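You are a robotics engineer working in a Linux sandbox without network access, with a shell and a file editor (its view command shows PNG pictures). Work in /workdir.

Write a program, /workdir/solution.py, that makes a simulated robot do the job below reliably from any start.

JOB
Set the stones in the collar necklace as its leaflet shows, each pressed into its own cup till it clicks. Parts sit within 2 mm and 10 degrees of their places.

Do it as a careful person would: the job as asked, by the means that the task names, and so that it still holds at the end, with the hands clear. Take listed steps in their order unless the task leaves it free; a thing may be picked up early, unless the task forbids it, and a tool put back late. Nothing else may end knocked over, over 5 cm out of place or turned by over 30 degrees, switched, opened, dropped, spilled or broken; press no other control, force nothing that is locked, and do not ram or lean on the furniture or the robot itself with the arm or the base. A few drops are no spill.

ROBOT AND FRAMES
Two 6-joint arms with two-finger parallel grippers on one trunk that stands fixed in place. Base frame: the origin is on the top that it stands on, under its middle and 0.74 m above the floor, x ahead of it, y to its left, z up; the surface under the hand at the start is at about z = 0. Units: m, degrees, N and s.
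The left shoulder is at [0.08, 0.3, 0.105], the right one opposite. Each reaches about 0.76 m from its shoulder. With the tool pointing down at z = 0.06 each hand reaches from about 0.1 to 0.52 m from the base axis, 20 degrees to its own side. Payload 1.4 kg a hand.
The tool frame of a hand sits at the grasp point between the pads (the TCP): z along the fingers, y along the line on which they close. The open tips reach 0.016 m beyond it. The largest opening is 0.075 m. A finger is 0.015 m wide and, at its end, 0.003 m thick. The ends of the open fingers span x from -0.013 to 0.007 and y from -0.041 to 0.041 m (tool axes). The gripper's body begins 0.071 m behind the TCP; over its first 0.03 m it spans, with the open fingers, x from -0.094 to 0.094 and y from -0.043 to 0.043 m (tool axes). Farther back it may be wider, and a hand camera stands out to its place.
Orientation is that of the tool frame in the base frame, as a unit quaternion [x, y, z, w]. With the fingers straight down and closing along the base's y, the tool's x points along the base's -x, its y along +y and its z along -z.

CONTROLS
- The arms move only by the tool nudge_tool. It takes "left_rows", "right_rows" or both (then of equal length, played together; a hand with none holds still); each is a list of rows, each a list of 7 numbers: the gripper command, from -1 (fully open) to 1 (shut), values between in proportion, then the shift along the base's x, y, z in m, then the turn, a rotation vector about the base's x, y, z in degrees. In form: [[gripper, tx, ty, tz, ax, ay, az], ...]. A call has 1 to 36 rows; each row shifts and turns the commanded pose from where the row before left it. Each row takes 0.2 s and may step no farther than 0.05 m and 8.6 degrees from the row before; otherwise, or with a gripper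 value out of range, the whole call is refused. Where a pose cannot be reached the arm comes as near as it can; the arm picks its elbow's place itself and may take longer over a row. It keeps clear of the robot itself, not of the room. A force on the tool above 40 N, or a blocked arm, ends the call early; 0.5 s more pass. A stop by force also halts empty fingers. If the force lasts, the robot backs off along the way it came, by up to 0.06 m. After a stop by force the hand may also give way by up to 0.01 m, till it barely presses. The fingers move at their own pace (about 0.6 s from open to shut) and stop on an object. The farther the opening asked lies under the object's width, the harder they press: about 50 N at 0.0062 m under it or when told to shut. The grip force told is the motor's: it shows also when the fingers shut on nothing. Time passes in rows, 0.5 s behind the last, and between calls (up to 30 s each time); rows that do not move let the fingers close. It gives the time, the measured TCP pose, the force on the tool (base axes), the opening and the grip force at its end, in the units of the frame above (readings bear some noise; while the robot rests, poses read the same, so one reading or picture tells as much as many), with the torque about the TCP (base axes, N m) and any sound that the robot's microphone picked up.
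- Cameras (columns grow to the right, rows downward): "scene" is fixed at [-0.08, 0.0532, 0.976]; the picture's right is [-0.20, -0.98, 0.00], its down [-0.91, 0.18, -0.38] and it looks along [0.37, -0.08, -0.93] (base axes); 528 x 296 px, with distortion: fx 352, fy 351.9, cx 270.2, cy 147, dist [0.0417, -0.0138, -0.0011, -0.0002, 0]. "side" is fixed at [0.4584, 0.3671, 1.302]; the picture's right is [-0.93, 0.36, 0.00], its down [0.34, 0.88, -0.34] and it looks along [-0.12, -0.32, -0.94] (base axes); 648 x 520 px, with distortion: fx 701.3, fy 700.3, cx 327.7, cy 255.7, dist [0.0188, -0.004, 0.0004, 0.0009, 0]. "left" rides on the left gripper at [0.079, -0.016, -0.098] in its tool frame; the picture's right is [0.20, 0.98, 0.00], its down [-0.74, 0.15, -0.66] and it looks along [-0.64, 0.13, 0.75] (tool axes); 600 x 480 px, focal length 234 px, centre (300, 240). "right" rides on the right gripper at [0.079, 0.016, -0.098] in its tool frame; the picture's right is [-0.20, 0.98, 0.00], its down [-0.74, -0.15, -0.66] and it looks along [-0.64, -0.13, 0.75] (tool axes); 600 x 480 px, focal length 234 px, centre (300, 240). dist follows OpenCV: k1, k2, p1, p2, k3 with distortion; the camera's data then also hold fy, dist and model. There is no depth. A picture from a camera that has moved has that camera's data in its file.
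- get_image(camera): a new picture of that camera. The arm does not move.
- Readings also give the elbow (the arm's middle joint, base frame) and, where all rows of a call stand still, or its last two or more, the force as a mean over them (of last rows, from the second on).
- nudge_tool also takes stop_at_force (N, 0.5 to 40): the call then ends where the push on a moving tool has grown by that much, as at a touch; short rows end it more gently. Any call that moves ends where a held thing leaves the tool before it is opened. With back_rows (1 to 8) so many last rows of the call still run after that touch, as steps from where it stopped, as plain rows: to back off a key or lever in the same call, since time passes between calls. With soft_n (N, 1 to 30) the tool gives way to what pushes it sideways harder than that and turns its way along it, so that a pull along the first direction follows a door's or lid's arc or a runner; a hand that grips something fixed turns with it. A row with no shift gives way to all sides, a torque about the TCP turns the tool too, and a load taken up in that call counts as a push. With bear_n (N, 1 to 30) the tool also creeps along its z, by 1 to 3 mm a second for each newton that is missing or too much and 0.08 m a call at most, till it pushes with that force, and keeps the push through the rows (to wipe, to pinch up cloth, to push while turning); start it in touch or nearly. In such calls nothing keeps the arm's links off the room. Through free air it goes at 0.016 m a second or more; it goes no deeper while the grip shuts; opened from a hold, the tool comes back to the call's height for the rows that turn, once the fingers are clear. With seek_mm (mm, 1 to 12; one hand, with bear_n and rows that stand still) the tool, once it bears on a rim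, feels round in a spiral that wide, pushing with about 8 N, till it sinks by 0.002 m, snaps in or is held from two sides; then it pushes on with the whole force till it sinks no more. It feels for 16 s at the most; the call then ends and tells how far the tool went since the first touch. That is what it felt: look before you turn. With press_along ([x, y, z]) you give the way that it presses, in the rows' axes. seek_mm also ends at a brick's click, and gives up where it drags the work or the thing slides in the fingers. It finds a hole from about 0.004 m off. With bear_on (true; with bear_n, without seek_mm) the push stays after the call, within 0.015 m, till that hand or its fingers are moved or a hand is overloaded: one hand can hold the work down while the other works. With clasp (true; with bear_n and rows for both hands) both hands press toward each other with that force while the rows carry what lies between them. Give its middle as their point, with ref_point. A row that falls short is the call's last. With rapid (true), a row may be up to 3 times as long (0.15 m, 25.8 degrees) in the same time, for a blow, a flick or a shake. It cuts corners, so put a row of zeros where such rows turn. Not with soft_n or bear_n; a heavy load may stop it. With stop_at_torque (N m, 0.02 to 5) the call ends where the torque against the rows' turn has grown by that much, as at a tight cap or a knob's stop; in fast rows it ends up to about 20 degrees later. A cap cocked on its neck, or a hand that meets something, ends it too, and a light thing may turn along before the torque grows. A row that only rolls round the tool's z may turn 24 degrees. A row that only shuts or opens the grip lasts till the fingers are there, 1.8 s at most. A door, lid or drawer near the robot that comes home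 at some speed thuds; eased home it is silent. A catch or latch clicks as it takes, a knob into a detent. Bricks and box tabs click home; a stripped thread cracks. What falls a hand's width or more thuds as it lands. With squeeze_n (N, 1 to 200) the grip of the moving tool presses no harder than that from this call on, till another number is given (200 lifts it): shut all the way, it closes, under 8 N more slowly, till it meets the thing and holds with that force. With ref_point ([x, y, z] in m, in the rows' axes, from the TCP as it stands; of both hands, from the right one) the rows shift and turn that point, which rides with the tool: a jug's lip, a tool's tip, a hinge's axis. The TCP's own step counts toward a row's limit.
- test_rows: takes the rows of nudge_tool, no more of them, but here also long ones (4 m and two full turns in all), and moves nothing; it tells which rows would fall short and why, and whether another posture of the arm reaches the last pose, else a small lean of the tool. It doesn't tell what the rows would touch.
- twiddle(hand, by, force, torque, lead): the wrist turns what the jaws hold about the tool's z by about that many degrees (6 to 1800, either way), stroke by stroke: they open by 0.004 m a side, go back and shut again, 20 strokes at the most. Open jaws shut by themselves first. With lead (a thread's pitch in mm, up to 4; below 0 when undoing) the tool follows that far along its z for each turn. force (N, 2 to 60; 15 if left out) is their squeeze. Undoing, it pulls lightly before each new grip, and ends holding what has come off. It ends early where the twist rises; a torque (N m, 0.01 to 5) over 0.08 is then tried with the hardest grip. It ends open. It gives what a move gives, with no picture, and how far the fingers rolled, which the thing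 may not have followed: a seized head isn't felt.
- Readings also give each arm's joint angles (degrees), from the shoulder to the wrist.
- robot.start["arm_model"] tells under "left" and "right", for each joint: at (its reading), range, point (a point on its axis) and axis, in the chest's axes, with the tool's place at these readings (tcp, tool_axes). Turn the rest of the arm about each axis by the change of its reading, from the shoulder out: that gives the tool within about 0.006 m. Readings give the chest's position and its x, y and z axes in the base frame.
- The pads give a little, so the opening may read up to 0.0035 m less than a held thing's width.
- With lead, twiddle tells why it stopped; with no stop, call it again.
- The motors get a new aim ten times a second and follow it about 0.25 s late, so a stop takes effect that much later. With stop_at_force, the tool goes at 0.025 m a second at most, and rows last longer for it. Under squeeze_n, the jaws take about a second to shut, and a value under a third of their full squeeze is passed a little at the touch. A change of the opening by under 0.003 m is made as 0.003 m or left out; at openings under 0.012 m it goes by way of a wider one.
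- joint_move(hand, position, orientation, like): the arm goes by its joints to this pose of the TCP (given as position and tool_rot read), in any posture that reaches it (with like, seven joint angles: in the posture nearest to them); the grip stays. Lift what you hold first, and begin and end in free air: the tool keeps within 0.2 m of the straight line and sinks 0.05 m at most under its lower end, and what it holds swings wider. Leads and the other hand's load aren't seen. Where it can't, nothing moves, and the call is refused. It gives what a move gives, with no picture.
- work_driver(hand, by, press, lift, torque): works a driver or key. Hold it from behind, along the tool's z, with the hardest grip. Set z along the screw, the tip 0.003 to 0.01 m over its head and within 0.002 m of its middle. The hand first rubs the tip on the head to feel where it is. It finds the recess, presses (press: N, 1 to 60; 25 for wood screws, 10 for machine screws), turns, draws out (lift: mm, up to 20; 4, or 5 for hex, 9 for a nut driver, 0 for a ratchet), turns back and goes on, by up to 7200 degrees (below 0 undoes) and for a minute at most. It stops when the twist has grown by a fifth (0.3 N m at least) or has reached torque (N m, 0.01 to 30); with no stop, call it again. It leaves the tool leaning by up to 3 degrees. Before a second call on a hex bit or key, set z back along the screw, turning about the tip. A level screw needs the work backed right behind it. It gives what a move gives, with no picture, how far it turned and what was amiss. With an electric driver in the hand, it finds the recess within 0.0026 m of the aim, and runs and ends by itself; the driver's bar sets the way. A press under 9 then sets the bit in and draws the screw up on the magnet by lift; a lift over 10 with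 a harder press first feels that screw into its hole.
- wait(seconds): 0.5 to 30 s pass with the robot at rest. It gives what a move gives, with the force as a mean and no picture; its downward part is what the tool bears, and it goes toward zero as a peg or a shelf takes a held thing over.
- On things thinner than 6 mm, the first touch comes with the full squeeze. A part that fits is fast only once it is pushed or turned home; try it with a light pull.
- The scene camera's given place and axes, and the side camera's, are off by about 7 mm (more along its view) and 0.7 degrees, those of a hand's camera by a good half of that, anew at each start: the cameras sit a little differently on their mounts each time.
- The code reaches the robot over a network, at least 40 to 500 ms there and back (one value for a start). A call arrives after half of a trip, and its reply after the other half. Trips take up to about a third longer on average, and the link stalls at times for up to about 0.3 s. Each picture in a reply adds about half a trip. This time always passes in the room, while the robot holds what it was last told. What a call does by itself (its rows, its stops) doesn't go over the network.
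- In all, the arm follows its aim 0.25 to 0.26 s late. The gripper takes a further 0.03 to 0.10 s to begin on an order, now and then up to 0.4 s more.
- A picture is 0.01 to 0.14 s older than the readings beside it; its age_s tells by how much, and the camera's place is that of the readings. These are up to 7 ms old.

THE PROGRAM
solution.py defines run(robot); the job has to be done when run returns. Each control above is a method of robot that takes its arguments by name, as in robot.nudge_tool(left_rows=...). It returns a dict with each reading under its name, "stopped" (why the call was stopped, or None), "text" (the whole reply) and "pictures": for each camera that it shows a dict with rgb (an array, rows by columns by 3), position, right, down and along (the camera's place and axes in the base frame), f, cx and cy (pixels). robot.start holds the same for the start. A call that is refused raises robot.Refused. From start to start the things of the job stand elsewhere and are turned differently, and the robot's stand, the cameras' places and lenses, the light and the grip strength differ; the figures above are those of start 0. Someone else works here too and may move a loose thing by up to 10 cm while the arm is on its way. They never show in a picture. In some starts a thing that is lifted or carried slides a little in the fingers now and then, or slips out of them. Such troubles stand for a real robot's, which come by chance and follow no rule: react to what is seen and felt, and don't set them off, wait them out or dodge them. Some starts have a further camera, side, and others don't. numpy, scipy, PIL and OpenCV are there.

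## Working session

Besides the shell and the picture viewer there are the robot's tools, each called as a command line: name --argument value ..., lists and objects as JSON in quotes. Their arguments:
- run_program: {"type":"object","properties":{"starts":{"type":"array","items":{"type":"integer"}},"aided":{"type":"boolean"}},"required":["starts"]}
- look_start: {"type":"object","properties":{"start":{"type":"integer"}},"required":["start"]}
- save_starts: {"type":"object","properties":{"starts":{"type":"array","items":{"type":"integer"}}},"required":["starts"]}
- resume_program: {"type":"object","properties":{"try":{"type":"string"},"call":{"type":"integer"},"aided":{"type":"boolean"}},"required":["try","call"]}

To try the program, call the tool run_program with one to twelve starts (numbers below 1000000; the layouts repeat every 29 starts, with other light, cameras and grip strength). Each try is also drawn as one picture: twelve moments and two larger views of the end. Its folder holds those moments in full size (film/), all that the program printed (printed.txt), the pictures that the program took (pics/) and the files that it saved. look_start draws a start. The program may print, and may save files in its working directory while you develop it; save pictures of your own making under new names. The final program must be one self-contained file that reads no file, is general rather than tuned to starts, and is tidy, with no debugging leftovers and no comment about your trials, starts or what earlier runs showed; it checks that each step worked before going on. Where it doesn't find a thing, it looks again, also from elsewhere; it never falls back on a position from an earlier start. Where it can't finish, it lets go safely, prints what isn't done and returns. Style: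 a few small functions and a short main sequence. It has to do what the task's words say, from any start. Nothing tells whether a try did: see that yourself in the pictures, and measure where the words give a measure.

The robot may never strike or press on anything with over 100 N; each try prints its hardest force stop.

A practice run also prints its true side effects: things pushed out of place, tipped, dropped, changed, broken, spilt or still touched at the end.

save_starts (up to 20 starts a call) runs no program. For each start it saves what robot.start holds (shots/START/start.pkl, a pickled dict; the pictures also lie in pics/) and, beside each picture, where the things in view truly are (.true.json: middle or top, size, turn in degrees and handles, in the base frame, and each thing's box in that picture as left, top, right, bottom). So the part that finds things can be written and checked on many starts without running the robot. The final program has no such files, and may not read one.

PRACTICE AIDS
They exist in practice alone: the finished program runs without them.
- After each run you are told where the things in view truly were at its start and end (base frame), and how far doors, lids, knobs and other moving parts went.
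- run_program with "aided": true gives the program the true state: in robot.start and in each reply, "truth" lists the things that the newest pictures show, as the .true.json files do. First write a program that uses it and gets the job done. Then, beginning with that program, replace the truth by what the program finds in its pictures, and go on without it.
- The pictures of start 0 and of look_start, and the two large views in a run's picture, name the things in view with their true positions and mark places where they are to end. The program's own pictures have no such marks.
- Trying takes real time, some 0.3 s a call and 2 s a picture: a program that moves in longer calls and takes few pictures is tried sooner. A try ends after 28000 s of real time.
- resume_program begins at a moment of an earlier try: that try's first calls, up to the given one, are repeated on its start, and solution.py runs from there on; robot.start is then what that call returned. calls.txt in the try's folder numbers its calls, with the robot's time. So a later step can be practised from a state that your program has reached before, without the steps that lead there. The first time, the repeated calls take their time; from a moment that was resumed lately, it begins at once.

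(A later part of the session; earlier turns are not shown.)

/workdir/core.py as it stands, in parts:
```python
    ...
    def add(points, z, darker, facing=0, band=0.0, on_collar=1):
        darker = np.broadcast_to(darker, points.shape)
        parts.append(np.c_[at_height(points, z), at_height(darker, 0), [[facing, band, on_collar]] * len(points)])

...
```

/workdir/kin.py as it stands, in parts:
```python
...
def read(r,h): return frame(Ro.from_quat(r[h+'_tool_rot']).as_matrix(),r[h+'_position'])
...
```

```bash
cd /workdir && cat core.py
```

```text
import cv2
import numpy as np
from scipy.interpolate import CubicSpline
from scipy.spatial.transform import Rotation

MM = 1e-3
UP, LEVEL = np.array([0.0, 0.0, 1.0]), np.array([1.0, 1.0, 0.0])


# ---------------------------------------------------------------- geometry

def rot(vectors):
    vectors = np.asarray(vectors, float)
    return Rotation.from_rotvec(np.nan_to_num(vectors).reshape(-1, 3)).as_matrix().reshape(vectors.shape + (3,))


def frame(R=np.eye(3), p=(0, 0, 0)):
    T = np.zeros(np.broadcast_shapes(np.shape(R)[:-2], np.shape(p)[:-1]) + (4, 4))
    T[..., :3, :3], T[..., :3, 3], T[..., 3, 3] = R, p, 1
    return T


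def small(x):
    """The pose given by a shift and a rotation vector."""
    return frame(rot(x[3:6]), x[:3])


def turned(R, vectors):
    return (R @ np.asarray(vectors)[..., None])[..., 0]


def inv(T):
    back = np.swapaxes(T[..., :3, :3], -1, -2)
    return frame(back, -turned(back, T[..., :3, 3]))


def apply(T, points):
    """Points moved by one pose, or a list of points moved by each of many poses."""
    shift = T[..., None, :3, 3] if T.ndim > 2 else T[:3, 3]
    return np.asarray(points) @ np.swapaxes(T[..., :3, :3], -1, -2) + shift


def gap(A, B):
    """Shift and rotation vector that lead from pose B to pose A."""
    return np.r_[A[:3, 3] - B[:3, 3], Rotation.from_matrix(A[:3, :3] @ B[:3, :3].T).as_rotvec()]


def moved(T, shift=(0, 0, 0), turn=(0, 0, 0)):
    return frame(rot(turn) @ T[..., :3, :3], T[..., :3, 3] + shift)


def dot(a, b):
    return np.einsum('...i,...i', a, b)


def length(v):
    return np.sqrt(dot(v, v))


def swing(axis, a, b):
    """The angle about an axis that leads from a to b."""
    return np.arctan2(dot(axis, np.cross(a, b)), dot(a, b) - dot(axis, a) * dot(axis, b))


def unit(v):
    return v / np.maximum(np.linalg.norm(v, axis=-1, keepdims=True), 1e-12)


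def angle(a, b):
    return np.degrees(np.arccos(np.clip(dot(unit(a), unit(b)), -1, 1)))


def circle(degrees):
    a = np.radians(degrees)
    return np.stack([np.cos(a), np.sin(a)], -1)


def at_height(points, z):
    return np.c_[points, np.broadcast_to(z, len(points))]


def combinations(*values):
    return [grid.ravel() for grid in np.meshgrid(*values, indexing='ij')]


def spun(degrees):
    return rot(np.radians(degrees)[..., None] * UP)


def pointing(p, yaw, tilt=0.0):
    """A tool pose, fingers down; tilt swings them toward the heading yaw, away from the camera."""
    R = spun(yaw) @ rot(np.radians(tilt)[..., None] * [0, -1, 0])
    return frame(R @ np.diag([-1.0, 1.0, -1.0]), p)


# ---------------------------------------------------------------- the kit
# Poses are in the board's frame: origin on the table under its middle, x toward the leaflet.

BOARD_HALF = np.array([140, 260]) * MM
MAT_HALF = BOARD_HALF - 4.2 * MM
MAT_Z, BOARD_Z, PLATE_Z, RIM_Z, DISC_Z = np.array([10, 10.6, 13.45, 17.15, 20.1]) * MM
NECK = np.array([62 * MM, 0.0])
DISC_RADIUS = 58.4 * MM
PLATE_MIDDLE = np.array([-27 * MM, 0.0])
PLATE_RADII = np.array([88.94, 88.22, 86.68, 85.07, 84.07, 84.17, 85.37,
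                        87.54, 90.43, 93.81, 97.5, 101.43, 105.47, 109]) * MM      # every 10 degrees

# The leaflet's steps: colour, and the cup's distance and bearing from the neck's middle.
LEAFLET = [
    [('teal', 78, 0), ('red', 78, 23), ('red', 78, -23), ('teal', 78, 46), ('teal', 78, -46),
     ('white', 78, 69), ('white', 78, -69)],
    [('purple', 116, 19), ('purple', 116, -19), ('green', 114, 38), ('green', 114, -38)],
    [('pink', 161, 0), ('blue', 115, 0)],
]
CUT = dict(white='round', teal='round', red='round', green='square', purple='square', blue='oval', pink='drop')


def cup_place(distance, bearing):
    return NECK - distance * MM * circle(-bearing)


def girdle(cut):
    """Points along a stone's outline as it sits in its cup, and their outward normals."""
    if cut == 'round':
        normals = circle(np.arange(0, 360, 15))
        return 8 * MM * normals, normals
    if cut == 'oval':
        ring = circle(np.arange(0, 360, 11.25))
        return ring * [15 * MM, 11 * MM], unit(ring / [15, 11])
    if cut == 'square':
        normals = circle(np.repeat([45, 135, 225, 315], 5))
        along = np.tile(np.linspace(-5, 5, 5), 4)[:, None] * normals[:, ::-1] * [-1, 1]
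        return (8.5 * normals + along) * MM, normals
    normals = circle(np.r_[[60] * 4, np.linspace(60, 300, 17), [300] * 4])
    along = np.r_[-12, -9, -6, -3, [0] * 17, 3, 6, 9, 12][:, None] * normals[:, ::-1] * [-1, 1]
    return (9.5 * normals + along) * MM, normals


def plate_outline():
    knots = np.arange(-120, 121, 10)
    radius = CubicSpline(knots, PLATE_RADII[np.abs(knots) // 10])
    bearings = np.arange(-118, 119, 2)
    points = PLATE_MIDDLE - radius(bearings)[:, None] * circle(bearings)
    return points, unit(np.gradient(points, axis=0)[:, ::-1] * [1, -1])


def kit_edges():
    """Edges of board and collar: point, way toward the dark side, facing, dark band's height, on the collar?"""
    parts = []

    def add(points, z, darker, facing=0, band=0.0, on_collar=1):
        darker = np.broadcast_to(darker, points.shape)
        parts.append(np.c_[at_height(points, z), at_height(darker, 0), [[facing, band, on_collar]] * len(points)])

    for colour, *place in sum(LEAFLET, []):
        points, normals = girdle(CUT[colour])
        inner = cup_place(*place) + points + 0.27 * MM * normals
        add(inner, PLATE_Z, normals, -1, 3 * MM)
        add(inner + 2 * MM * normals, PLATE_Z, -normals, -1, 4 * MM)
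        add(inner + 2 * MM * normals, RIM_Z, normals, 1, 4 * MM)
    points, normals = plate_outline()
    add(points, PLATE_Z, normals)
    normals = circle(np.linspace(110, 250, 40))
    add(NECK + DISC_RADIUS * normals, RIM_Z, normals, on_collar=0)
    for normal, count in (([1, 0], 70), ([-1, 0], 70), ([0, 1], 40), ([0, -1], 40)):
        along = np.linspace(-0.95, 0.95, count)[:, None] * np.abs(normal[::-1])
        add((normal + along) * MAT_HALF, MAT_Z, -np.array(normal), on_collar=0)
    return np.vstack(parts)


EDGES = kit_edges()


# ---------------------------------------------------------------- pictures

FOCAL, CENTRE, SIZE = 234.0, np.array([299.5, 239.5]), np.array([600, 480])


def project(camera, points):
    """Pixels of points in a hand camera at the given pose."""
    local = apply(inv(camera), points)
    return local[..., :2] / np.maximum(local[..., 2:], 0.01) * FOCAL + CENTRE


def sample(image, pixels):
    u, v = pixels[..., 0].astype(np.float32), pixels[..., 1].astype(np.float32)
    return cv2.remap(image, u, v, cv2.INTER_CUBIC, borderMode=cv2.BORDER_REPLICATE)


def in_view(hidden, pixels, border=4):
    inside = ((pixels >= border) & (pixels < SIZE - border)).all(-1)
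    u, v = np.moveaxis(np.clip(pixels, 0, SIZE - 1).astype(int), -1, 0)
    return inside & (hidden[v, u] == 0)


def find_steps(image, pixels, normals, reach):
    """How far along each normal the image falls most steeply, and by what share of its brightness."""
    if not len(pixels):
        return np.zeros(0), np.zeros(0)
    t = np.arange(-reach - 1, reach + 1.01, 0.5)
    line = pixels[:, None] + t[None, :, None] * normals[:, None]
    profile = sum(sample(image, line + k * normals[:, None, ::-1] * [1, -1]) for k in (-1, 0, 1)) / 3
    fall = profile[:, :-2] - profile[:, 2:]
    k, i = np.argmax(fall[:, 1:-1], 1) + 1, np.arange(len(pixels))
    a, b, c = fall[i, k - 1], fall[i, k], fall[i, k + 1]
    offset = t[k + 1] + 0.5 * np.clip(0.5 * (a - c) / np.minimum(a - 2 * b + c, -1e-6), -0.5, 0.5)
    return offset, np.where((b >= a) & (b >= c), b, 0) / (np.abs(profile[i, k + 1]) + 10)


def picture_pose(picture):
    R = np.array([picture['right'], picture['down'], picture['along']]).T
    return frame(Rotation.from_matrix(R).as_matrix(), picture['position'])


def from_above(picture, points):
    """The colours that any camera's picture shows at base-frame points; zero outside it."""
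    local = apply(inv(picture_pose(picture)), points)
    ray = local[..., :2] / np.maximum(local[..., 2:], 1e-3)
    ray *= 1 + picture.get('dist', [0])[0] * (ray ** 2).sum(-1, keepdims=True)
    u, v = np.moveaxis(ray * picture['f'] + [picture['cx'], picture['cy']], -1, 0).astype(np.float32)
    return cv2.remap(cv2.blur(picture['rgb'], (3, 3)), u, v, cv2.INTER_LINEAR).astype(np.float32)


def find_board(pictures):
    """The board's rough pose in the base frame: where a gold patch lies amid a dark oblong."""
    cell = 4 * MM
    grid = np.stack(np.meshgrid(np.arange(-0.05, 0.8, cell), np.arange(-0.7, 0.7, cell), [MAT_Z], indexing='ij'), -1)
    grid, gold, dark = grid[:, :, 0], 0, 0
    for picture in pictures:
        rgb = from_above(picture, grid)
        level = rgb.mean(2) / np.percentile(picture['rgb'].mean(2), 90)
        warmth = (rgb[..., 0] - rgb[..., 2]) / (rgb.sum(2) + 1)
        gold = gold + ((warmth > 0.14) & (level > 0.45)).astype(np.float32)
        dark = dark + ((warmth < 0.1) & (level > 0.05) & (level < 0.5)).astype(np.float32)
    offsets = np.stack(np.meshgrid(*[np.arange(-80, 81) * cell] * 2, indexing='ij'), -1)
    best = (-np.inf, None)
    for yaw in np.radians(np.arange(-30, 31, 2)):
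        local = offsets @ rot(yaw * UP)[:2, :2]
        collar = (np.linalg.norm(local - PLATE_MIDDLE, axis=2) < 0.088) | (np.linalg.norm(local - NECK, axis=2) < 0.06)
        board = (np.abs(local) < MAT_HALF).all(2)
        around = (np.abs(local) < MAT_HALF + 0.025).all(2) & ~board
        mat = board & ~collar
        score = (cv2.filter2D(gold, -1, 3 * collar - mat.astype(np.float32))
                 + cv2.filter2D(dark, -1, mat.astype(np.float32) - collar - 2 * around))
        k = np.unravel_index(np.argmax(score), score.shape)
        if score[k] > best[0]:
            best = (score[k], frame(rot(yaw * UP), grid[k] * [1, 1, 0]))
    return best[1]


# ---------------------------------------------------------------- an arm's joints

JOINTS = [0, 1, 3, 4, 5, 6]
SQUARED = np.radians([0, 25, 75, 80, 90, 0])
FARTHEST_SWING = np.radians(105)      # what stands behind the arms is not known
STRAIGHTEST_ELBOW = np.radians(22)


class Chain:
    """An arm's nominal kinematics in the base frame: a turret, three parallel joints, a side joint and a roll."""

    def __init__(self, start, side):
        model, chest = start['arm_model'][side], np.array(start['chest position'])
        self.first = self.home = np.radians(model['at'])[JOINTS]
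        self.limits = np.radians(model['range'])[JOINTS]
        self.limits[0] = np.clip(self.limits[0], -FARTHEST_SWING, FARTHEST_SWING)
        self.limits[2, 0] = STRAIGHTEST_ELBOW
        self.points = np.array(model['point'])[JOINTS] + chest
        self.axes = unit(np.array(model['axis'])[JOINTS])
        self.tool = frame(Rotation.from_matrix(np.array(model['tool_axes']).T).as_matrix(), model['tcp'] + chest)
        self.tool, self.points, self.axes = self.links(SQUARED)
        self.home = SQUARED
        self.wrist = self.points[5] + self.axes[5] * dot(self.points[4] - self.points[5], self.axes[5])

    def links(self, q):
        """The tool's pose, and a point and direction of each joint's axis."""
        R, p, points, axes = np.eye(3), np.zeros(3), [], []
        for j in range(6):
            axes.append(turned(R, self.axes[j]) + 0 * q[..., :1])
            points.append(turned(R, self.points[j]) + p + 0 * q[..., :1])
            R = R @ rot(self.axes[j] * (q - self.home)[..., j, None])
            p = points[j] - turned(R, self.points[j])
        return frame(R, p) @ self.tool, np.stack(points, -2), np.stack(axes, -2)

    def pose(self, q):
        return self.links(q)[0]

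    def solve(self, target):
        """The joint angles that give the target; NaN where it is out of reach."""
        (turret, across, _, _, side, roll), (foot, shoulder, elbow, knuckle) = self.axes, self.points[:4]
        motion = target @ inv(self.tool)
        wrist = turned(motion[..., :3, :3], self.wrist) + motion[..., :3, 3]
        q0 = swing(turret, self.wrist - foot, wrist - foot)
        back = rot(-q0[..., None] * turret)
        R, wrist = back @ motion[..., :3, :3], foot + turned(back, wrist - foot)
        pitch = swing(across, roll, turned(R, roll))
        pitched = rot(pitch[..., None] * across)
        R = np.swapaxes(pitched, -1, -2) @ R
        q4 = swing(side, roll, turned(R, roll))
        q5 = swing(roll, side, turned(rot(-q4[..., None] * side) @ R, side))
        span = wrist + turned(pitched, knuckle - self.wrist) - shoulder
        upper, fore = elbow - shoulder, knuckle - elbow
        bend = (dot(span, span) - dot(upper, upper) - dot(fore, fore)) / (2 * length(upper) * length(fore))
        q2 = np.arccos(np.where(np.abs(bend) < 1, bend, np.nan)) - swing(across, upper, fore)
        q1 = swing(across, upper + turned(rot(q2[..., None] * across), fore), span)
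        return self.home + np.stack([q0, q1, q2, pitch - q1 - q2, q4, q5], -1)

    def margin(self, q):
        """Degrees to the nearest joint limit."""
        return np.nan_to_num(np.degrees(np.minimum(q - self.limits[:, 0], self.limits[:, 1] - q).min(-1)), nan=-99)

    def slopes(self, q):
        """How far each joint moves the TCP per radian."""
        pose, points, axes = self.links(q)
        return np.cross(axes, pose[..., None, :3, 3] - points)

    def levers(self, q):
        """The lever arms of the hand's weight about the joints."""
        pose, points, axes = self.links(q)
        return np.cross(apply(pose, [[-0.04, 0, -0.11]]) - points, axes)[..., 2]


# ---------------------------------------------------------------- where a hand truly is

BASE, OFFSET, SAG, MOUNT, PLAY, COLLAR = (slice(0, 6), slice(6, 12), slice(12, 18), slice(18, 24),
                                          slice(24, 30), slice(30, 33))
PLAY_SPREAD = np.radians([0.2, 0.12, 0.12, 0.18, 0.18, 0.12])
PRIOR_SPREAD = np.r_[0.008, 0.008, 0.002, np.radians([0.15, 0.15, 1.5]), np.radians([1.5] * 6),
                     np.radians([0.1, 2, 2, 8, 8, 0.1]), [4 * MM] * 3, np.radians([0.5] * 3),
                     PLAY_SPREAD, 0.3 * MM, 0.3 * MM, np.radians(0.2)]
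JOLT_SPREAD = np.r_[MM, MM, 0, 0, 0, 0.003, np.zeros(24), MM, MM, 0.01]      # board and collar are loose
# A finger's tip, kink and root in the tool frame, from the pad's plane: inner front, outer front, inner back corner.
FINGER = np.array([[[6.2, -0.2, 15.38], [6.2, 2.68, 15.38], [-5.37, -0.26, 15.38]],
                   [[6.2, 0.8, -11.73], [6.21, 7.47, -11.73], [-29.55, 0.86, -11.73]],
                   [[6.5, 2.9, -45.0], [6.54, 21.21, -45.0], [-60.56, 3.23, -45.0]]]) * MM


def finger(side, opening):
    return (FINGER + [0, opening / 2, 0]) * [1, side, 1]


def finger_edges(mount, opening):
    """Points on the fingers' outline in the tool frame, and their image normals toward the dark."""
    points, normals = [], []
    for side in (1, -1):
        tip, kink, root = finger(side, opening)
        lines = [(tip[1], kink[1], 10), (kink[1], root[1], 12), (tip[0], tip[1], 3)]
        if side * mount[1, 3] < opening / 2 - 4 * MM:
            lines += [(kink[2], tip[2], 8), (root[2], kink[2], 10)]
        for a, b, count in lines:
            t = np.linspace(0.15, 0.85, count) if count > 3 else np.full(count, 0.5)
            way = unit(np.diff(project(mount, np.array([a, b])), axis=0))
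            points.append(a + t[:, None] * (b - a))
            normals.append(np.repeat(way[:, ::-1] * [-side, side], count, 0))
    return np.vstack(points), np.vstack(normals)


class Calibration:
    """Learns from pictures how an arm's readings relate to the board: a Kalman filter over edge offsets."""

    def __init__(self, chain, board, mount):
        self.chain, self.nominal_base, self.nominal_mount = chain, inv(board), mount
        self.x, self.P = np.zeros(len(PRIOR_SPREAD)), np.diag(PRIOR_SPREAD ** 2)
        self.lever_at_home = chain.levers(chain.home)

    def slack(self, q, x):
        return x[OFFSET] + x[SAG] * (self.chain.levers(q) - self.lever_at_home) + x[PLAY]

    def base(self, x):
        return small(x[BASE]) @ self.nominal_base

    def tool(self, q, x):
        return self.base(x) @ self.chain.pose(q + self.slack(q, x))

    def mount(self, x):
        return self.nominal_mount @ small(x[MOUNT])

    def camera(self, q, x):
        return self.tool(q, x) @ self.mount(x)

    @staticmethod
    def collar(x):
        return frame(rot(x[COLLAR][2] * UP), np.r_[x[COLLAR][:2], 0])

    def joints(self, target):
        """The readings at which the tool is truly at the target."""
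        q = self.chain.solve(inv(self.base(self.x)) @ target)
        return q - self.slack(q - self.slack(q, self.x), self.x)

    def slopes(self, pose, x):
        """How a pose that depends on the state changes with it, in the pose's own axes."""
        back = inv(pose(x))
        return np.array([gap(back @ pose(x + 1e-6 * e), np.eye(4)) / 1e-6 for e in np.eye(len(x))]).T

    def update(self, measure, P, reach, noise):
        """Fits the state to what measure(x, reach) finds, narrowing the search. Gives the state and its spread."""
        x, weight = self.x.copy(), np.linalg.inv(P)
        for reach in [r for r in (24, 16, 10, 6, 4) if r < reach] + [2.5, 2, 1.5]:
            offsets, J = measure(x, reach)
            scale, step = max(reach / 4, 0.4), np.zeros_like(x)
            for _ in range(6):
                w = 1 / (1 + ((offsets - J @ step) / scale) ** 2) / (noise * scale) ** 2
                H = weight + J.T * w @ J
                step = np.linalg.solve(H, J.T * w @ offsets - weight @ (x - self.x))
            x += step
        return x, np.linalg.inv(H), np.abs(offsets - J @ step)

    def see_fingers(self, grey, opening):
        """Fits the camera's place on the hand to the fingers' outline. Tells whether that worked."""
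        shades = 100 * np.log(grey / 20 + 1)

        def measure(x, reach):
            mount = self.mount(x)
            points, normals = finger_edges(mount, opening)
            offsets, falls = find_steps(shades if reach > 4 else grey, project(mount, points), normals, reach)
            J = pixel_slopes(mount, points, normals) @ self.slopes(self.mount, x)
            return offsets[falls > 0.12], J[falls > 0.12]

        x, P, errors = self.update(measure, self.P, 25 if self.P[MOUNT, MOUNT][0, 0] > 4e-6 else 7, 1.5)
        if (errors < 0.5).sum() < 35:
            return False
        self.x, self.P = x, P
        return True

    def see_kit(self, grey, hidden, q, loaded=False):
        """Fits the pose of this picture. Gives the state for it and the number of edge points that agree."""
        slopes = [self.slopes(lambda x: self.camera(q, x), self.x),
                  self.slopes(lambda x: inv(self.collar(x)) @ self.camera(q, x), self.x)]

        def edges(x, reach):
            camera = self.camera(q, x)
            for on_collar, pose in enumerate((camera, inv(self.collar(x)) @ camera)):
                points, normals = visible_edges(EDGES[EDGES[:, 8] == on_collar], pose, hidden, reach)
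                yield project(pose, points), normals, pixel_slopes(pose, points, normals) @ slopes[on_collar]

        def measure(x, reach):
            pixels, normals, J = (np.concatenate(part) for part in zip(*edges(x, reach)))
            offsets, falls = find_steps(grey, pixels, normals, reach)
            return offsets[falls > 0.1], J[falls > 0.1]

        J = np.vstack([part[2] for part in edges(self.x, 1.5)])
        for jolt in (0.1, 1, 4) if len(J) > 120 else (0.1,) if len(J) > 15 else ():
            P = self.P + np.diag((jolt * JOLT_SPREAD) ** 2)
            P[PLAY, PLAY] = np.diag((PLAY_SPREAD * (2 if loaded else 1)) ** 2)
            x, fitted, errors = self.update(measure, P, 2 + 4 * np.sqrt(np.median(dot(J @ P, J))), 1.5)
            agreeing = int((errors < 0.4).sum())
            if agreeing > 0.55 * len(J) and (x - self.x) @ np.linalg.solve(P, x - self.x) < 40:
                if not loaded:
                    self.x, self.P = x.copy(), fitted
                    self.x[PLAY], self.P[PLAY, :], self.P[:, PLAY] = 0, 0, 0
                    self.P[PLAY, PLAY] = np.diag(PLAY_SPREAD ** 2)
                return x, agreeing
        return self.x.copy(), 0


def pixel_slopes(camera, points, normals):
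    """How far the points' pixels move along the normals per shift and turn of the camera."""
    local = apply(inv(camera), points)
    depth = local[..., 2:]
    pull = FOCAL / depth * np.concatenate([normals, -dot(normals, local[..., :2])[..., None] / depth], -1)
    return np.concatenate([-pull, np.cross(pull, local)], -1)


def visible_edges(edges, camera, hidden, reach):
    """The edge points worth seeking in this view, and their image normals toward the dark."""
    points, darker, facing, band, on_collar = edges[:, :3], edges[:, 3:6], *edges[:, 6:].T
    pixels, sight = project(camera, points), camera[:3, 3] - points
    normals = unit(project(camera, points + 1e-4 * np.cross(darker, UP)) - pixels)[:, ::-1] * [1, -1]
    normals *= np.sign(((project(camera, points + 1e-4 * darker) - pixels) * normals).sum(1))[:, None]
    toward = (sight * darker).sum(1)
    width = np.abs(((project(camera, points + band[:, None] * UP) - pixels) * normals).sum(1))
    wall = (facing * toward > 0) & (width > 2) & (reach < 3)
    outline = (facing == 0) & ((toward < 0) | (on_collar == 0) | (reach > 2))
    use = (wall | outline) & in_view(hidden, pixels) & (unit(sight)[:, 2] > 0.38) & (sight @ camera[:3, 2] < -0.03)
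    return points[use], normals[use]


def covered(camera, solids, grow):
    """The pixels that convex solids cover."""
    mask = np.zeros(SIZE[::-1], np.uint8)
    for corners in solids:
        cv2.fillConvexPoly(mask, cv2.convexHull(np.rint(project(camera, corners)).astype(np.int32)), 1)
    return cv2.dilate(mask, cv2.getStructuringElement(cv2.MORPH_ELLIPSE, (2 * grow + 1,) * 2))


def hand_mask(mount, opening, grow=3):
    """The pixels that the gripper covers in its own camera."""
    parts = [np.array([[x, y, z] for x in (-0.09, 0.008) for y in (-0.068, 0.068) for z in (-0.06, -0.1)])]
    for side in (1, -1):
        tip, kink, root = finger(side, opening)
        parts += [np.r_[tip, kink], np.r_[kink, root, root + [0, side * 0.007, -0.02]]]
    return covered(mount, parts, grow)


def read_pose(reply, side):
    return frame(Rotation.from_quat(reply[side + '_tool_rot']).as_matrix(), reply[side + '_position'])


# ---------------------------------------------------------------- room to move

LEAFLET_FOOT, LEAFLET_FACE = np.array([0.172, 0, 0]), np.array([-0.81, 0, 0.587])
BASKET = np.array([0, -0.55, 0]), np.array([0.25, 0.13, 0.09])
PINS = np.array([[-27, 99], [-27, -99]]) * MM
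ARM_FEET = np.array([[0.06, 0.3, 0], [0.06, -0.3, 0]])
BODY = np.array([[x, y, z] for x in (-0.094, -0.05, 0) for y in (-0.043, 0, 0.043) for z in (-0.071, -0.101)]
                + [[x, y, z] for x in (0.05, 0.094) for y in (-0.03, 0.03) for z in (-0.071, -0.101, -0.125)]
                + [[x, y, z] for x in (-0.03, 0.015) for y in (-0.068, 0.068) for z in (-0.09, -0.13)])


def solid(*excess):
    """Distance to a solid, from how far a point lies beyond each pair of its faces."""
    return np.sqrt(sum(np.maximum(part, 0) ** 2 for part in excess)) + np.minimum(np.max(excess, 0), 0)


def box_distance(points, middle, half):
    return solid(*np.moveaxis(np.abs(points - middle) - half, -1, 0))


def post_distance(points, middle, radius, height):
    return solid(length(points[..., :2] - middle[:2]) - radius, points[..., 2] - height)


def plate_radius(points):
    x, y = np.moveaxis(points[..., :2] - PLATE_MIDDLE, -1, 0)
    return np.interp(np.degrees(np.arctan2(np.abs(y), -x)), np.arange(0, 131, 10), PLATE_RADII)


def ground_distance(points, plate_z=PLATE_Z):
    """Distance to the table and to the board with the collar, taken as a flat plate."""
    return np.min([points[..., 2], box_distance(points, 0, np.r_[BOARD_HALF, BOARD_Z]),
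                   post_distance(points, PLATE_MIDDLE, plate_radius(points), plate_z),
                   post_distance(points, NECK, DISC_RADIUS, DISC_Z)], 0)


def fixture_distance(points, board):
    """Distance to the leaflet, the basket, the camera's pole, the collar's holders and the arms' feet."""
    based = apply(board, points)
    return np.min([(points - LEAFLET_FOOT) @ LEAFLET_FACE, box_distance(points, *BASKET),
                   post_distance(based, np.zeros(2), 0.05, 1)]
                  + [post_distance(points, pin, 0.004, 0.025) for pin in PINS]
                  + [post_distance(based, foot, 0.035, 0.05) for foot in ARM_FEET]
                  + [box_distance(based, foot, [0.04, 0.1, 0.015]) for foot in ARM_FEET], 0)


def hand_skin():
    """Points on the shut hand in the tool frame, how they move as it opens, and the room that each is to have."""
    points, spread = [BODY], [0 * BODY]
    for side in (1, -1):
        tip, kink, root = finger(side, 0)
        for inner, outer, back in np.r_[np.linspace(tip, kink, 6), np.linspace(kink, root, 3)[1:]]:
            points += [np.linspace(inner, back, 3), np.linspace(outer, back + [0, side * 3 * MM, 0], 3)]
            spread += [[[0, side / 2, 0]] * 6]
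    points = np.vstack(points)
    return points, np.vstack(spread), 1.2 * MM + 0.07 * length(points[:, ::2] - FINGER[0, :, ::2].mean(0))


HAND, HAND_SPREAD, HAND_ROOM = hand_skin()
```

```bash
cd /workdir && cat stones.py survey.py build.py
```

```text
from core import *
from scipy.linalg import block_diag

# ---------------------------------------------------------------- stones

HUE = dict(red=-35, pink=-57, purple=-117, blue=-164, teal=152, green=91)
SPINS = dict(round=[0], square=[15, 45, 75], oval=range(0, 180, 30), drop=range(0, 360, 30))
COMPASS = circle(np.arange(0, 360, 10))
MIDDLE = {cut: np.array([2 * (cut == 'drop'), 0, 7]) * MM for cut in SPINS}


def shape(cut, dense=False):
    """Points on a stone, ring by ring from base to crown; the origin is where the cup's middle will be."""
    ring = girdle(cut)[0] * (0.98 if cut in ('oval', 'drop') else 1)
    if cut == 'square':
        ring = np.r_[ring[:dense * len(ring):2], 12 * MM * circle([0, 90, 180, 270])]
    if cut == 'drop':
        ring = np.r_[ring, [[18.8 * MM, 0]]]
    rings = [(1, 0), (1, 10.2), (0.64, 13.9)] if cut == 'square' else [(1, 0), (1, 10.8), (0.85, 12.8), (0.5, 14.2), (0.2, 14.9)]
    rings += [(0.3, 0), (0.65, 0), (1, 3.5), (1, 7)] * dense
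    return np.vstack([at_height(MIDDLE[cut][:2] + share * (ring - MIDDLE[cut][:2]), z * MM) for share, z in rings])


SHAPE, SKIN = ({cut: shape(cut, dense) for cut in SPINS} for dense in (False, True))


def tints(rgb):
    """Log brightness, and two colour axes with the picture's cast taken out."""
    r, g, b = cv2.split(np.log(cv2.GaussianBlur(rgb.astype(np.float32), (0, 0), 0.6) + 12))
    tint = cv2.merge([(r - b) * 0.707, (2 * g - r - b) * 0.408])
    some = tint[::6, ::6].reshape(-1, 2)
    some = some[some[:, 0] < np.percentile(some[:, 0], 30) + 0.15]
    return cv2.GaussianBlur(rgb.mean(2, dtype=np.float32), (0, 0), 0.5), tint - np.median(some, 0)


def outlines(cut, poses, camera, count=44):
    """Points evenly spaced along the outline that each pose would show, and their outward image normals."""
    corners = apply(poses, SHAPE[cut])
    pixels = project(camera, corners)
    order = np.argmax(pixels @ COMPASS.T, 1)[:, np.r_[:len(COMPASS), 0]]
    each = np.arange(len(poses))[:, None]
    corners, sides = corners[each, order], np.diff(pixels[each, order], axis=1)
    ends = np.cumsum(length(sides), 1)
    along = (np.arange(count) + 0.5) / count * ends[:, -1:]
    k = (ends[:, None] < along[..., None]).sum(2)
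    back = (ends[each, k] - along) / length(sides[each, k])
    points = corners[each, k + 1] + back[..., None] * (corners[each, k] - corners[each, k + 1])
    return points, unit(sides[each, k])[..., ::-1] * [1, -1]


def unhidden(view, points):
    """Which points neither the hand nor the board and collar hide."""
    sight = unit(view.camera[:3, 3] - points)
    clear = [ground_distance(points + t * MM * sight, RIM_Z) > -MM for t in (2, 5, 9, 14)]
    return np.all(clear, 0) & in_view(view.hidden, project(view.camera, points))


def layers(view, colour):
    """Brightness, and how much each pixel has of the colour."""
    tint = view.tint @ circle(HUE[colour]) if colour in HUE else -length(view.tint)
    return cv2.merge([view.light, tint.astype(np.float32)])


def edginess(fall, level, colour):
    """How much a fall in the layers looks like the stone's outline, from 0 to 1."""
    light, tint = np.abs(fall[..., 0]) / (level + 20), np.maximum(fall[..., 1], 0)
    if colour in HUE:
        return 0.5 * light / (light + 0.15) + 0.5 * tint / (tint + 0.07)
    return (light + tint) / (light + tint + 0.07)


def seek_outline(image, colour, pixels, normals, reach):
    """How far along each normal the outline lies, and how plain it is."""
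    t = np.arange(-reach - 1.25, reach + 1.26, 0.5)
    line = pixels[..., None, :] + t[:, None] * normals[..., None, :]
    beside = normals[..., None, ::-1] * [1, -1]
    profile = sum(sample(image, (line + k * beside).reshape(-1, len(t), 2)) for k in (-1, 0, 1)) / 3
    strength, t = edginess(profile[:, :-3] - profile[:, 3:], profile[..., :1].mean(1), colour), t[:-3] + 0.75
    peak = (strength[:, 1:-1] >= strength[:, :-2]) & (strength[:, 1:-1] >= strength[:, 2:])
    k, i = np.argmax(peak * strength[:, 1:-1] * (1 - 0.3 * (t[1:-1] / reach) ** 2), 1) + 1, np.arange(len(peak))
    a, b, c = strength[i, k - 1], strength[i, k], strength[i, k + 1]
    offset = t[k] + 0.5 * np.clip(0.5 * (a - c) / np.minimum(a - 2 * b + c, -1e-6), -0.5, 0.5)
    return offset.reshape(pixels.shape[:-1]), (b * peak[i, k - 1]).reshape(pixels.shape[:-1])


def resting(cut, poses):
    """The stone's points nearest the ground: their gaps to it, its normals there, and weights."""
    points = apply(poses, SKIN[cut])
    gaps = ground_distance(points)
    normals = np.stack([ground_distance(points + 1e-4 * e) - gaps for e in np.eye(3)], -1) / 1e-4
    near = np.exp((gaps.min(1, keepdims=True) - gaps) / (0.5 * MM))
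    return points, gaps, normals, near / near.sum(1, keepdims=True)


def align(colour, poses, views, spread, axes=np.eye(3), grounded=False):
    """Draws each pose onto the outlines in the views. Gives the poses and how well each then fits."""
    cut, images = CUT[colour], [layers(view, colour) for view in views]
    weight = block_diag(*[axes / np.square(part) @ axes.T for part in spread],
                        *[np.eye(2) / view.doubt ** 2 for view in views])
    x, middles = np.zeros((len(poses), len(weight))), apply(poses, [MIDDLE[cut]])

    def slopes(points, pull):
        J = np.zeros(points.shape[:2] + (len(weight),))
        J[..., :3], J[..., 3:6] = pull, np.cross(points - middles - x[:, None, :3], pull)
        return J

    for reach in (4, 3, 3, 2, 2, 1.5, 1.5, 1.5):
        now = frame(rot(x[:, 3:6]) @ poses[:, :3, :3], middles[:, 0] + x[:, :3]) @ frame(p=-MIDDLE[cut])
        found = []
        for k, (view, image) in enumerate(zip(views, images)):
            points, normals = outlines(cut, now, view.camera)
            shift = slice(6 + 2 * k, 8 + 2 * k)
            offset, strength = seek_outline(image, colour, project(view.camera, points) + x[:, None, shift], normals, reach)
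            J = slopes(points, -pixel_slopes(view.camera, points, normals)[..., :3] @ view.camera[:3, :3].T)
            J[..., shift] = normals
            found.append((offset, strength, unhidden(view, points), J))
        offset, strength, seen, J = (np.concatenate(part, 1) for part in zip(*found))
        fit = seen * strength / (1 + (offset / max(reach / 2.5, 0.7)) ** 2)
        points, gaps, normals, near = resting(cut, now)
        hold = grounded * near / (0.25 * MM) ** 2
        J, offset = np.concatenate([J, slopes(points, normals)], 1), np.c_[offset, -gaps]
        JW = np.swapaxes(J, 1, 2) * np.c_[3 * fit, hold][:, None]
        x += np.linalg.solve(JW @ J + weight, JW @ offset[..., None] - weight @ x[..., None])[..., 0]
    strain = dot(x @ weight, x) + grounded * (gaps.min(1) / (0.3 * MM)) ** 2
    return now, (fit.sum(1) - 0.2 * strain) / (seen.sum(1) + 10)


def ground_height(points):
    on_board = (np.abs(points[..., :2]) < BOARD_HALF).all(-1)
    return np.max([on_board * BOARD_Z, (length(points[..., :2] - PLATE_MIDDLE) < plate_radius(points)) * PLATE_Z,
                   (length(points[..., :2] - NECK) < DISC_RADIUS) * DISC_Z], 0)


def attitudes(cut):
    """Orientations that cover all the ways in which a stone can lie."""
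    found = []
    for tilt in np.linspace(0, 180, 9):
        flat = tilt in (0, 180)
        for spin in [0] if flat else SPINS[cut]:
            for yaw in range(0, dict(round=1, square=90, oval=180, drop=360)[cut] if flat else 360, 18):
                found.append([yaw, tilt, spin])
    return Rotation.from_euler('ZYZ', found, degrees=True).as_matrix()


def edge_maps(view, colour, centre, half):
    """For each compass direction, how much like the outline the surroundings of each pixel look."""
    image = layers(view, colour)
    grid = np.stack(np.meshgrid(*[np.arange(-half, half + 1)] * 2), -1) + centre
    level, maps = cv2.blur(sample(image, grid)[..., 0], (7, 7)), []
    for normal in COMPASS[::2]:
        fall = sample(image, grid - 0.75 * normal) - sample(image, grid + 0.75 * normal)
        along = sample(image, grid - 0.75 * normal[::-1] * [1, -1]) - sample(image, grid + 0.75 * normal[::-1] * [1, -1])
        strength = edginess(fall, level, colour) - 0.5 * edginess(np.abs(along), level, colour)
        maps.append(cv2.GaussianBlur(cv2.dilate(strength.astype(np.float32), np.ones((3, 3))), (0, 0), 0.8))
    return np.array(maps)


def likely_poses(colour, place, views, reach, count=16):
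    """The poses near a place whose outlines best meet the edges in the views."""
    cut, half = CUT[colour], 70
    poses = frame(attitudes(cut), place * [1, 1, 0]) @ frame(p=-MIDDLE[cut])
    heights = ground_height(place + at_height(0.016 * COMPASS, 0))
    heights = np.r_[heights, [RIM_Z + 2 * MM] * int(heights.max() > BOARD_Z)]
    poses[:, 2, 3] += heights.min() - apply(poses, SHAPE[cut])[..., 2].min(1)
    steps = np.arange(-reach, reach + MM, 1.5 * MM)
    shifts = np.stack(np.meshgrid(steps, steps, np.arange(0, np.ptp(heights) + MM, 2 * MM)), -1).reshape(-1, 3)
    score = np.zeros((len(poses), len(shifts)))
    for view in views:
        centre = project(view.camera, place)
        maps = edge_maps(view, colour, centre, half)
        points, normals = outlines(cut, poses, view.camera, 28)
        way = np.rint(np.degrees(np.arctan2(normals[..., 1], normals[..., 0])) / 20).astype(int) % len(maps)
        u, v = np.moveaxis(np.rint(project(view.camera, points) - centre).astype(int) + half, -1, 0)
        du, dv = np.rint(project(view.camera, place + shifts) - centre).astype(int).T
        index = np.ravel_multi_index((way, v, u), maps.shape, 'clip')
        for k, step in enumerate(dv * maps.shape[2] + du):
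            score[:, k] += maps.take(index + step, mode='clip').mean(1)
    tilts = np.rint(np.degrees(np.arccos(np.clip(poses[:, 2, 2], -1, 1))))
    rank = np.argsort(-score.max(1))
    best = np.unique(np.r_[rank[:count], rank[np.unique(tilts[rank], return_index=True)[1]]])
    return moved(poses[best], shifts[score[best].argmax(1)])


def fit_stone(colour, place, views, reach=6 * MM):
    """The pose in which a stone rests near a place, how well the views bear it out, and its lead on other attitudes."""
    cut, on_collar = CUT[colour], ground_height(place + at_height(0.01 * COMPASS, 0)).max() > BOARD_Z
    poses, scores = align(colour, likely_poses(colour, place, views, reach), views, (3 * MM, 0.25), grounded=not on_collar)
    best = poses[scores.argmax()]
    lead = scores.max() - scores[angle(poses[:, :3, 2], best[:3, 2]) > 25].max(initial=0)
    if not on_collar and angle(best[:3, 2], UP) < 12:      # it can only stand flat
        best = frame(rot(np.cross(best[:3, 2], UP)) @ best[:3, :3], np.r_[best[:2, 3], ground_height(apply(best, MIDDLE[cut]))])
        best = align(colour, best[None], views, ([3 * MM, 3 * MM, 0.2 * MM], [0.001, 0.001, 0.25]))[0][0]
    return best, scores.max(), lead


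def likeness(tint, colour):
    """How much pixels look like a stone of this colour, from 0 to 1."""
    if colour not in HUE:
        return np.clip((0.17 - length(tint)) / 0.06, 0, 1)
    along, across = tint @ circle(HUE[colour]), np.abs(tint @ circle(HUE[colour] + 90))
    least, most = dict(red=(0.45, 9), pink=(0.14, 0.52)).get(colour, (0.18, 9))
    return np.clip(np.minimum(np.minimum(along - least, most - along), 0.33 * along - across) / 0.05, 0, 1)


def colour_match(colour, pose, views):
    """The share of a stone in this pose that shows its colour."""
    shares = []
    for view in views:
        v, u = np.nonzero(covered(view.camera, [apply(pose, SHAPE[CUT[colour]])], 0) > view.hidden)
        shares += [likeness(view.tint[v, u], colour).mean()] if len(v) else []
    return np.median(shares or [0])


class Stone:
    def __init__(self, colour, pose):
        self.colour, self.cut, self.pose = colour, CUT[colour], pose

    def corners(self):
        return apply(self.pose, SHAPE[self.cut])

    def middle(self):
        return apply(self.pose, MIDDLE[self.cut])

    def tilt(self):
        return angle(self.pose[:3, 2], UP)

    def post(self):
        """The upright cylinder around it: middle, radius and top."""
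        middle, radius = cv2.minEnclosingCircle(np.float32(self.corners()[:, :2] / MM))
        return np.array(middle) * MM, (radius + 0.5) * MM, self.corners()[:, 2].max()
from stones import *

# ---------------------------------------------------------------- finding the stones

CELL = 2 * MM
AREA = np.stack(np.meshgrid(np.arange(-0.32, 0.2, CELL), np.arange(-0.5, 0.5, CELL), [0], indexing='ij'), -1)[:, :, 0]
AREA[..., 2] = ground_height(AREA) + 7.5 * MM


def short_edges(slope):
    """The slope across rows, but for long edges that go on to both sides, as the board's."""
    mean = np.abs(cv2.blur(slope, (13, 1)))
    return slope / (1 + (np.minimum(np.roll(mean, 14, 1), np.roll(mean, -14, 1)) / 0.03) ** 4)


def roundness(light):
    """How much of a stone-sized ring of edges surrounds each cell."""
    dx, dy = np.gradient(np.log(np.maximum(light, 0) + 0.1))
    dx, dy = short_edges(dx), short_edges(dy.T).T
    edges = (dx + 1j * dy) ** 2 / (dx ** 2 + dy ** 2 + 0.025 ** 2)
    offsets = (np.arange(-8, 9)[:, None] + 1j * np.arange(-8, 9)) * CELL
    ring = np.exp(-((np.abs(offsets) - 8 * MM) / (3 * MM)) ** 2)
    radial = ring * np.exp(2j * np.angle(offsets))
    around = cv2.filter2D(edges.real, -1, radial.real) + cv2.filter2D(edges.imag, -1, radial.imag)
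    straight = np.hypot(cv2.filter2D(edges.real, -1, ring), cv2.filter2D(edges.imag, -1, ring))
    return (around - 0.7 * straight) / ring.sum()


def evidence(colour, views):
    """A map of how much the views suggest a stone of this colour in each cell."""
    total, weights = np.zeros(AREA.shape[:2]), 0.05
    for view in views:
        local, pixels = apply(inv(view.camera), AREA), project(view.camera, AREA)
        seen = in_view(view.hidden, pixels) & (local[..., 2] > 0.03)
        weight = cv2.erode(np.uint8(seen), np.ones((9, 9))) * (0.25 / length(local)) ** 4
        alike = likeness(sample(view.tint, pixels), colour)
        if colour in HUE:
            total += weight * cv2.GaussianBlur(alike, (0, 0), 2)
        else:      # the table is white too, and the mat may glare
            light = sample(view.light, pixels) / view.white
            bright = alike * np.clip((light - 0.27) / 0.15, 0, 1)
            total += weight * cv2.GaussianBlur(bright, (0, 0), 2) * 4 * roundness(light * alike)
        weights += weight
    return total / weights


def find_stones(colour, count, views, board, taken, doubted):
    """Up to so many stones of a colour that the views show, apart from the places taken; doubted places rank lower."""
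    free = (fixture_distance(AREA, board) > 6 * MM) & (apply(board, AREA)[..., 0] > ARM_FEET[0, 0])
    hints, found = evidence(colour, views) * free, []
    for place in taken:
        hints[length(AREA[..., :2] - place[:2]) < 15 * MM] = 0
    for _ in range(count + (1 if colour in HUE else 14)):
        cell = np.unravel_index(np.argmax(hints), hints.shape)
        place, hint = AREA[cell], hints[cell]
        hints[length(AREA[..., :2] - place[:2]) < 22 * MM] = 0
        near = [view for view in views if in_view(view.hidden, project(view.camera, place), 15)]
        near = sorted(near, key=lambda view: length(view.camera[:3, 3] - place))[:4]
        if hint > 0.15 and near:
            pose, score, _ = fit_stone(colour, place, near, 12 * MM)
            stone = Stone(colour, pose)
            apart = all(length((stone.middle() - other)[:2]) > 12 * MM for other in taken)
            if score > 0.25 and apart and fixture_distance(stone.middle(), board) > 4 * MM:
                doubts = sum(length((stone.middle() - other)[:2]) < 15 * MM for other in doubted)
                found.append((score + 0.2 * min(hint, 1) + 0.3 * colour_match(colour, pose, near) - 0.15 * doubts, stone))
                taken = [*taken, stone.middle()]
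    return [stone for _, stone in sorted(found, key=lambda pair: -pair[0])[:count]]
"concatenates the modules into one file"
import re,sys
HEAD='''"""Sets the stones in the collar necklace, in the order of its leaflet.

Each hand learns where it truly is from the edges of board and collar in its own camera. The loose stones are found
by colour and outline. A stone that does not stand upright is laid down and gripped anew; an upright one is lowered
into its cup by eye and pressed, still in the grip, till it clicks.
"""
import copy

import cv2
import numpy as np
from scipy.interpolate import CubicSpline
from scipy.linalg import block_diag
from scipy.spatial.transform import Rotation

'''
parts=[re.sub(r'^(import|from) .*\n','',open(f'/workdir/{m}.py').read(),flags=re.M).strip('\n') for m in ('core','stones','survey','hand','job')]
open(sys.argv[1] if len(sys.argv)>1 else '/workdir/solution.py','w').write(HEAD+'\n\n\n'.join(parts)+'\n')
```

```bash
cd /workdir && grep -l "HEARD" runs/029_*/log.txt >/dev/null; for s in 91 95 96 97 98 99 100 101; do echo == $s; grep -n -E "insert: False|STOPPED|pop|REFUSED" runs/029_start$s/log.txt | cut -c1-150; done; cat tmp/sm.py; ls tmp | head -100
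```

```text
== 91
200:   849 #368      insert: False
243:  1074 #468      insert: False
323:  1424 #626      insert: False
455:  1910 #839      insert: False
== 95
141:   649 #303      insert: False
240:  1036 #482      insert: False
271:  1192 #560      insert: False
418:  1741 #817      insert: False
== 96
344:  1301 #595      insert: False
375:  1448 #679      insert: False
408:  1609 #765      insert: False
525:  2143 #1036     insert: False
543:  2206 #1064     insert: False
== 97
98:   397 #199      insert: False
116:   448 #224      insert: False
204:   734 #353      insert: False
286:  1058 #515      insert: False
387:  1416 #703      insert: False
499:  1847 #916      insert: False
== 98
152:   536 #273        STOPPED stopped in row 1 (right hand): the force on the tool passed its limit at 40 N (the readings are from after the stop); t
166:   574 #293      insert: False
286:   985 #513      insert: False
361:  1236 #641      insert: False
392:  1373 #728      insert: False
== 99
135:   545 #254        STOPPED stopped in row 1 (right hand): the force on the tool passed its limit at 40 N (the readings are from after the stop); t
228:   867 #397      insert: False
268:  1004 #459      insert: False
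329:  1250 #590      insert: False
413:  1578 #756      insert: False
491:  1863 #911      insert: False
== 100
121:   448 #228      insert: False
279:   939 #463      insert: False
336:  1162 #586      insert: False
422:  1453 #755      insert: False
460:  1612 #844      insert: False
== 101
226:   794 #402      insert: False
286:  1035 #528      insert: False
398:  1443 #736      insert: False
451:  1649 #851      insert: False
"one line per advance"
import sys,re,glob
run=int(sys.argv[1])
for s in sys.argv[2].split(','):
    L=open(f'/workdir/runs/{run:03d}_start{s}/log.txt').read().split('\n'); out=[]; cur=None
    for l in L:
        if 'advance ====' in l:
            m=re.search(r'^\s*(\d+) #(\d+).*==== (\w+) \[(.*?)\] (\d+) from (\w+)',l); cur=[f'#{m[2]} {m[6][:2]}']; out.append(cur)
        elif re.search(r'#\d+\s+survey $',l): cur=['SURVEY']; out.append(cur)
        elif cur is None: continue
        elif 'fit_stone:' in l:
            m=re.search(r'tilt (\d+) yaw.*true\[(.*?)\] tilt (\d+)',l)
            if m:
                e=max(abs(float(x)) for x in m[2].split())
                cur.append(f't{m[1]}' + (f'(true{m[3]})' if abs(int(m[1])-int(m[3]))>12 else '')+(f'(e{e:.0f})' if e>2 else ''))
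        elif 'inspect:' in l: cur.append(l.split('inspect: ')[1][0].upper()+('' if 'True' in l else '-noview' if 'None' in l else '-lost'))
        elif 'plan_grasp: NONE' in l: cur.append('noplan')
        elif 'still_there: False' in l: cur.append('moved')
        elif 'DROP at' in l: cur.append('DROP')
        elif 'pick: False' in l: cur.append('nopick')
        elif 'STOPPED' in l: cur.append('SLIP' if 'left the tool' in l else 'STOP')
        elif ' touch ' in l: cur.append('z'+re.search(r'base \[\s*\S+\s+\S+\s+(\S+?)\s*\]',l)[1])
        elif 'insert: False' in l: cur.append('noins')
        elif re.search(r'put_down $',l): cur.append('put')
        elif 'HEARD' in l and 'snap' != l.split('HEARD ')[1].strip(): cur.append(l.split('HEARD ')[1].upper())
        elif ' bear ' in l and ' bear 1 ' not in l and ' bear 2 ' not in l: cur.append('b'+l.split('bear ')[1].split()[0])
        elif 'seat: True' in l or 'set_stone: True' in l: cur.append('SET')
        elif 'check_hold: False' in l: cur.append('nohold')
    print('==',s); print(' | '.join(re.sub(r'(b\d+ )+(b\d+)',r'\2',' '.join(c)) for c in out))
a.png
b.png
b1.py
ba.pkl
boards.json
cal.pkl
chk.py
core_v2.py
core_v3.py
core_v4.py
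cs.py
dz.py
e1.py
e2.py
e3.py
e4.py
e5.py
ed.py
fg.py
fs.py
gh.py
hand_v2.py
hand_v3.py
hand_v4.py
ho.py
job_v2.py
job_v3.py
job_v4.py
kreg.py
la.py
lag.py
lg.sh
mc.py
o1.txt
o2.txt
orc.py
orc2.py
orc3.py
orc4.py
orc5.py
ov.png
ov.py
p1.txt
p2.txt
pl.py
pl2.py
pl3.py
plb.py
poses.pkl
poses13.pkl
poses14.pkl
pr.py
pr.txt
pr2.py
s1.txt
s2.txt
sc_a.png
shape.py
sm.py
solution_run27.py
stones_v2.py
stones_v3.py
stones_v4.py
survey_v2.py
survey_v3.py
survey_v4.py
sv.py
sv1.txt
sv2.py
sv2.txt
sv3.py
sv4.py
t1.py
td.py
tdv.py
vv.py
wh.py
wh2.py
wstat.npy
wstat.py
xdev_v2.py
```

```bash
cd /workdir && grep -h REFUSED runs/02*/log.txt | cut -c1-220 | sed 's/^ *[0-9]* #[0-9]* *//' | sort | uniq -c | sort -rn | head; python build.py && awk 'length>120 {print FILENAME": "FNR": "length}' core.py stones.py survey.py hand.py job.py; python - <<'E'
import re,ast
src=open('/workdir/solution.py').read()
t=ast.parse(src)
names=set()
for n in ast.walk(t):
    if isinstance(n,(ast.FunctionDef,ast.ClassDef)): names.add(n.name)
    if isinstance(n,ast.Name) and isinstance(n.ctx,ast.Store): names.add(n.id)
    if isinstance(n,ast.Attribute) and isinstance(n.ctx,ast.Store): names.add(n.attr)
    if isinstance(n,ast.arg): names.add(n.arg)
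for x in sorted(names):
    if len(re.findall(r'\b'+x+r'\b',src))<2: print('once',x)
# unused locals
for f in ast.walk(t):
    if isinstance(f,ast.FunctionDef):
        st={n.id for n in ast.walk(f) if isinstance(n,ast.Name) and isinstance(n.ctx,ast.Store)}|{a.arg for a in f.args.args}
        ld={n.id for n in ast.walk(f) if isinstance(n,ast.Name) and isinstance(n.ctx,ast.Load)}
        u=st-ld-{'_','self'}
        if u: print(f.name,u)
E
python tmp/sm.py 29 96,97
```

```text
      3 REFUSED joint_move it found no way there; nothing moved
stones.py: 19: 129
stones.py: 113: 124
stones.py: 152: 121
stones.py: 187: 123
stones.py: 191: 128
survey.py: 65: 122
hand.py: 144: 128
hand.py: 182: 125
job.py: 16: 129
job.py: 28: 122
job.py: 30: 124
job.py: 44: 128
job.py: 118: 123
job.py: 139: 121
job.py: 142: 127
job.py: 173: 129
job.py: 189: 126
job.py: 204: 129
job.py: 210: 122
job.py: 266: 122
job.py: 267: 126
job.py: 268: 132
job.py: 297: 130
job.py: 321: 124
job.py: 329: 130
job.py: 387: 121
once run
== 96
SURVEY | #72 te t0 L z14.5 b16 SET | #107 re t0 L z14.6 b16 SET | #137 re t0 R z14.4 b16 SET | #172 te t109(true0) t13(true0) L put | #203 te t0 L z15. b16 SET | #231 te t166(true180) t16(true180) L put | #261 te t179 R put | #289 te t85 t88 R put | #318 te t0 R z14.4 b16 SET | #350 wh t0 R z15. b16 SET | #382 wh t0 R z14.4 b16 SET | #418 pu t0 L z14.3 b16 SET | #459 pu t0 R z15.1 b16 SET | #496 gr t0 L z14.9 b16 SET | #533 gr t0 R z14.5 b16 SET | #566 pi t0 t0 R DROP noins | SURVEY | #657 pi t0 R DROP noins | SURVEY | #739 pi t14(true0) t9 R DROP noins | SURVEY | #826 pi t143 R put | #850 pi t177 t177 R put | #874 pi t103(true90) t97 L put | SURVEY | #966 pi t83 t92 R put | #996 bl t0 L z13.1 b23 noins put | #1042 bl t0 R DROP noins | SURVEY | #1124 bl t1 t2 R z14.8 b23 SET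 | #1162 pi t0 R z15.9 b16 SET
== 97
SURVEY | #72 te t0 R z14.8 b16 SET | #103 re t0 L z13.6 b16 SET | #137 re t0 R z14.7 b16 SET | #170 te t0 t0 L noins put | #205 te t0 L DROP noins put | #232 te t0 L z14.9 b16 SET | #260 te t0 L z14.5 b16 SET | #292 wh t0 R z15.3 b16 SET | #331 wh t0 R DROP noins | SURVEY | #413 wh t136 t137 R put | #438 wh t91 R put | #460 wh t0 R z14.9 b16 SET | #495 pu t0 L DROP noins | SURVEY | #571 pu t0 L z14.4 b16 SET | #604 pu t179(true0) t0 L z14. b16 SET | #648 gr t0 L z14.6 b16 SET | #678 gr t0 R DROP noins | SURVEY | #762 gr t89 t90 L put | #792 gr t0 R z14.9 b16 SET | #827 pi t0 R z14.1 b16 SET | #857 bl t37 L put | #884 bl t0 L z15.1 b23 noins put | #922 bl t0 L z14.7 b16 SET
```

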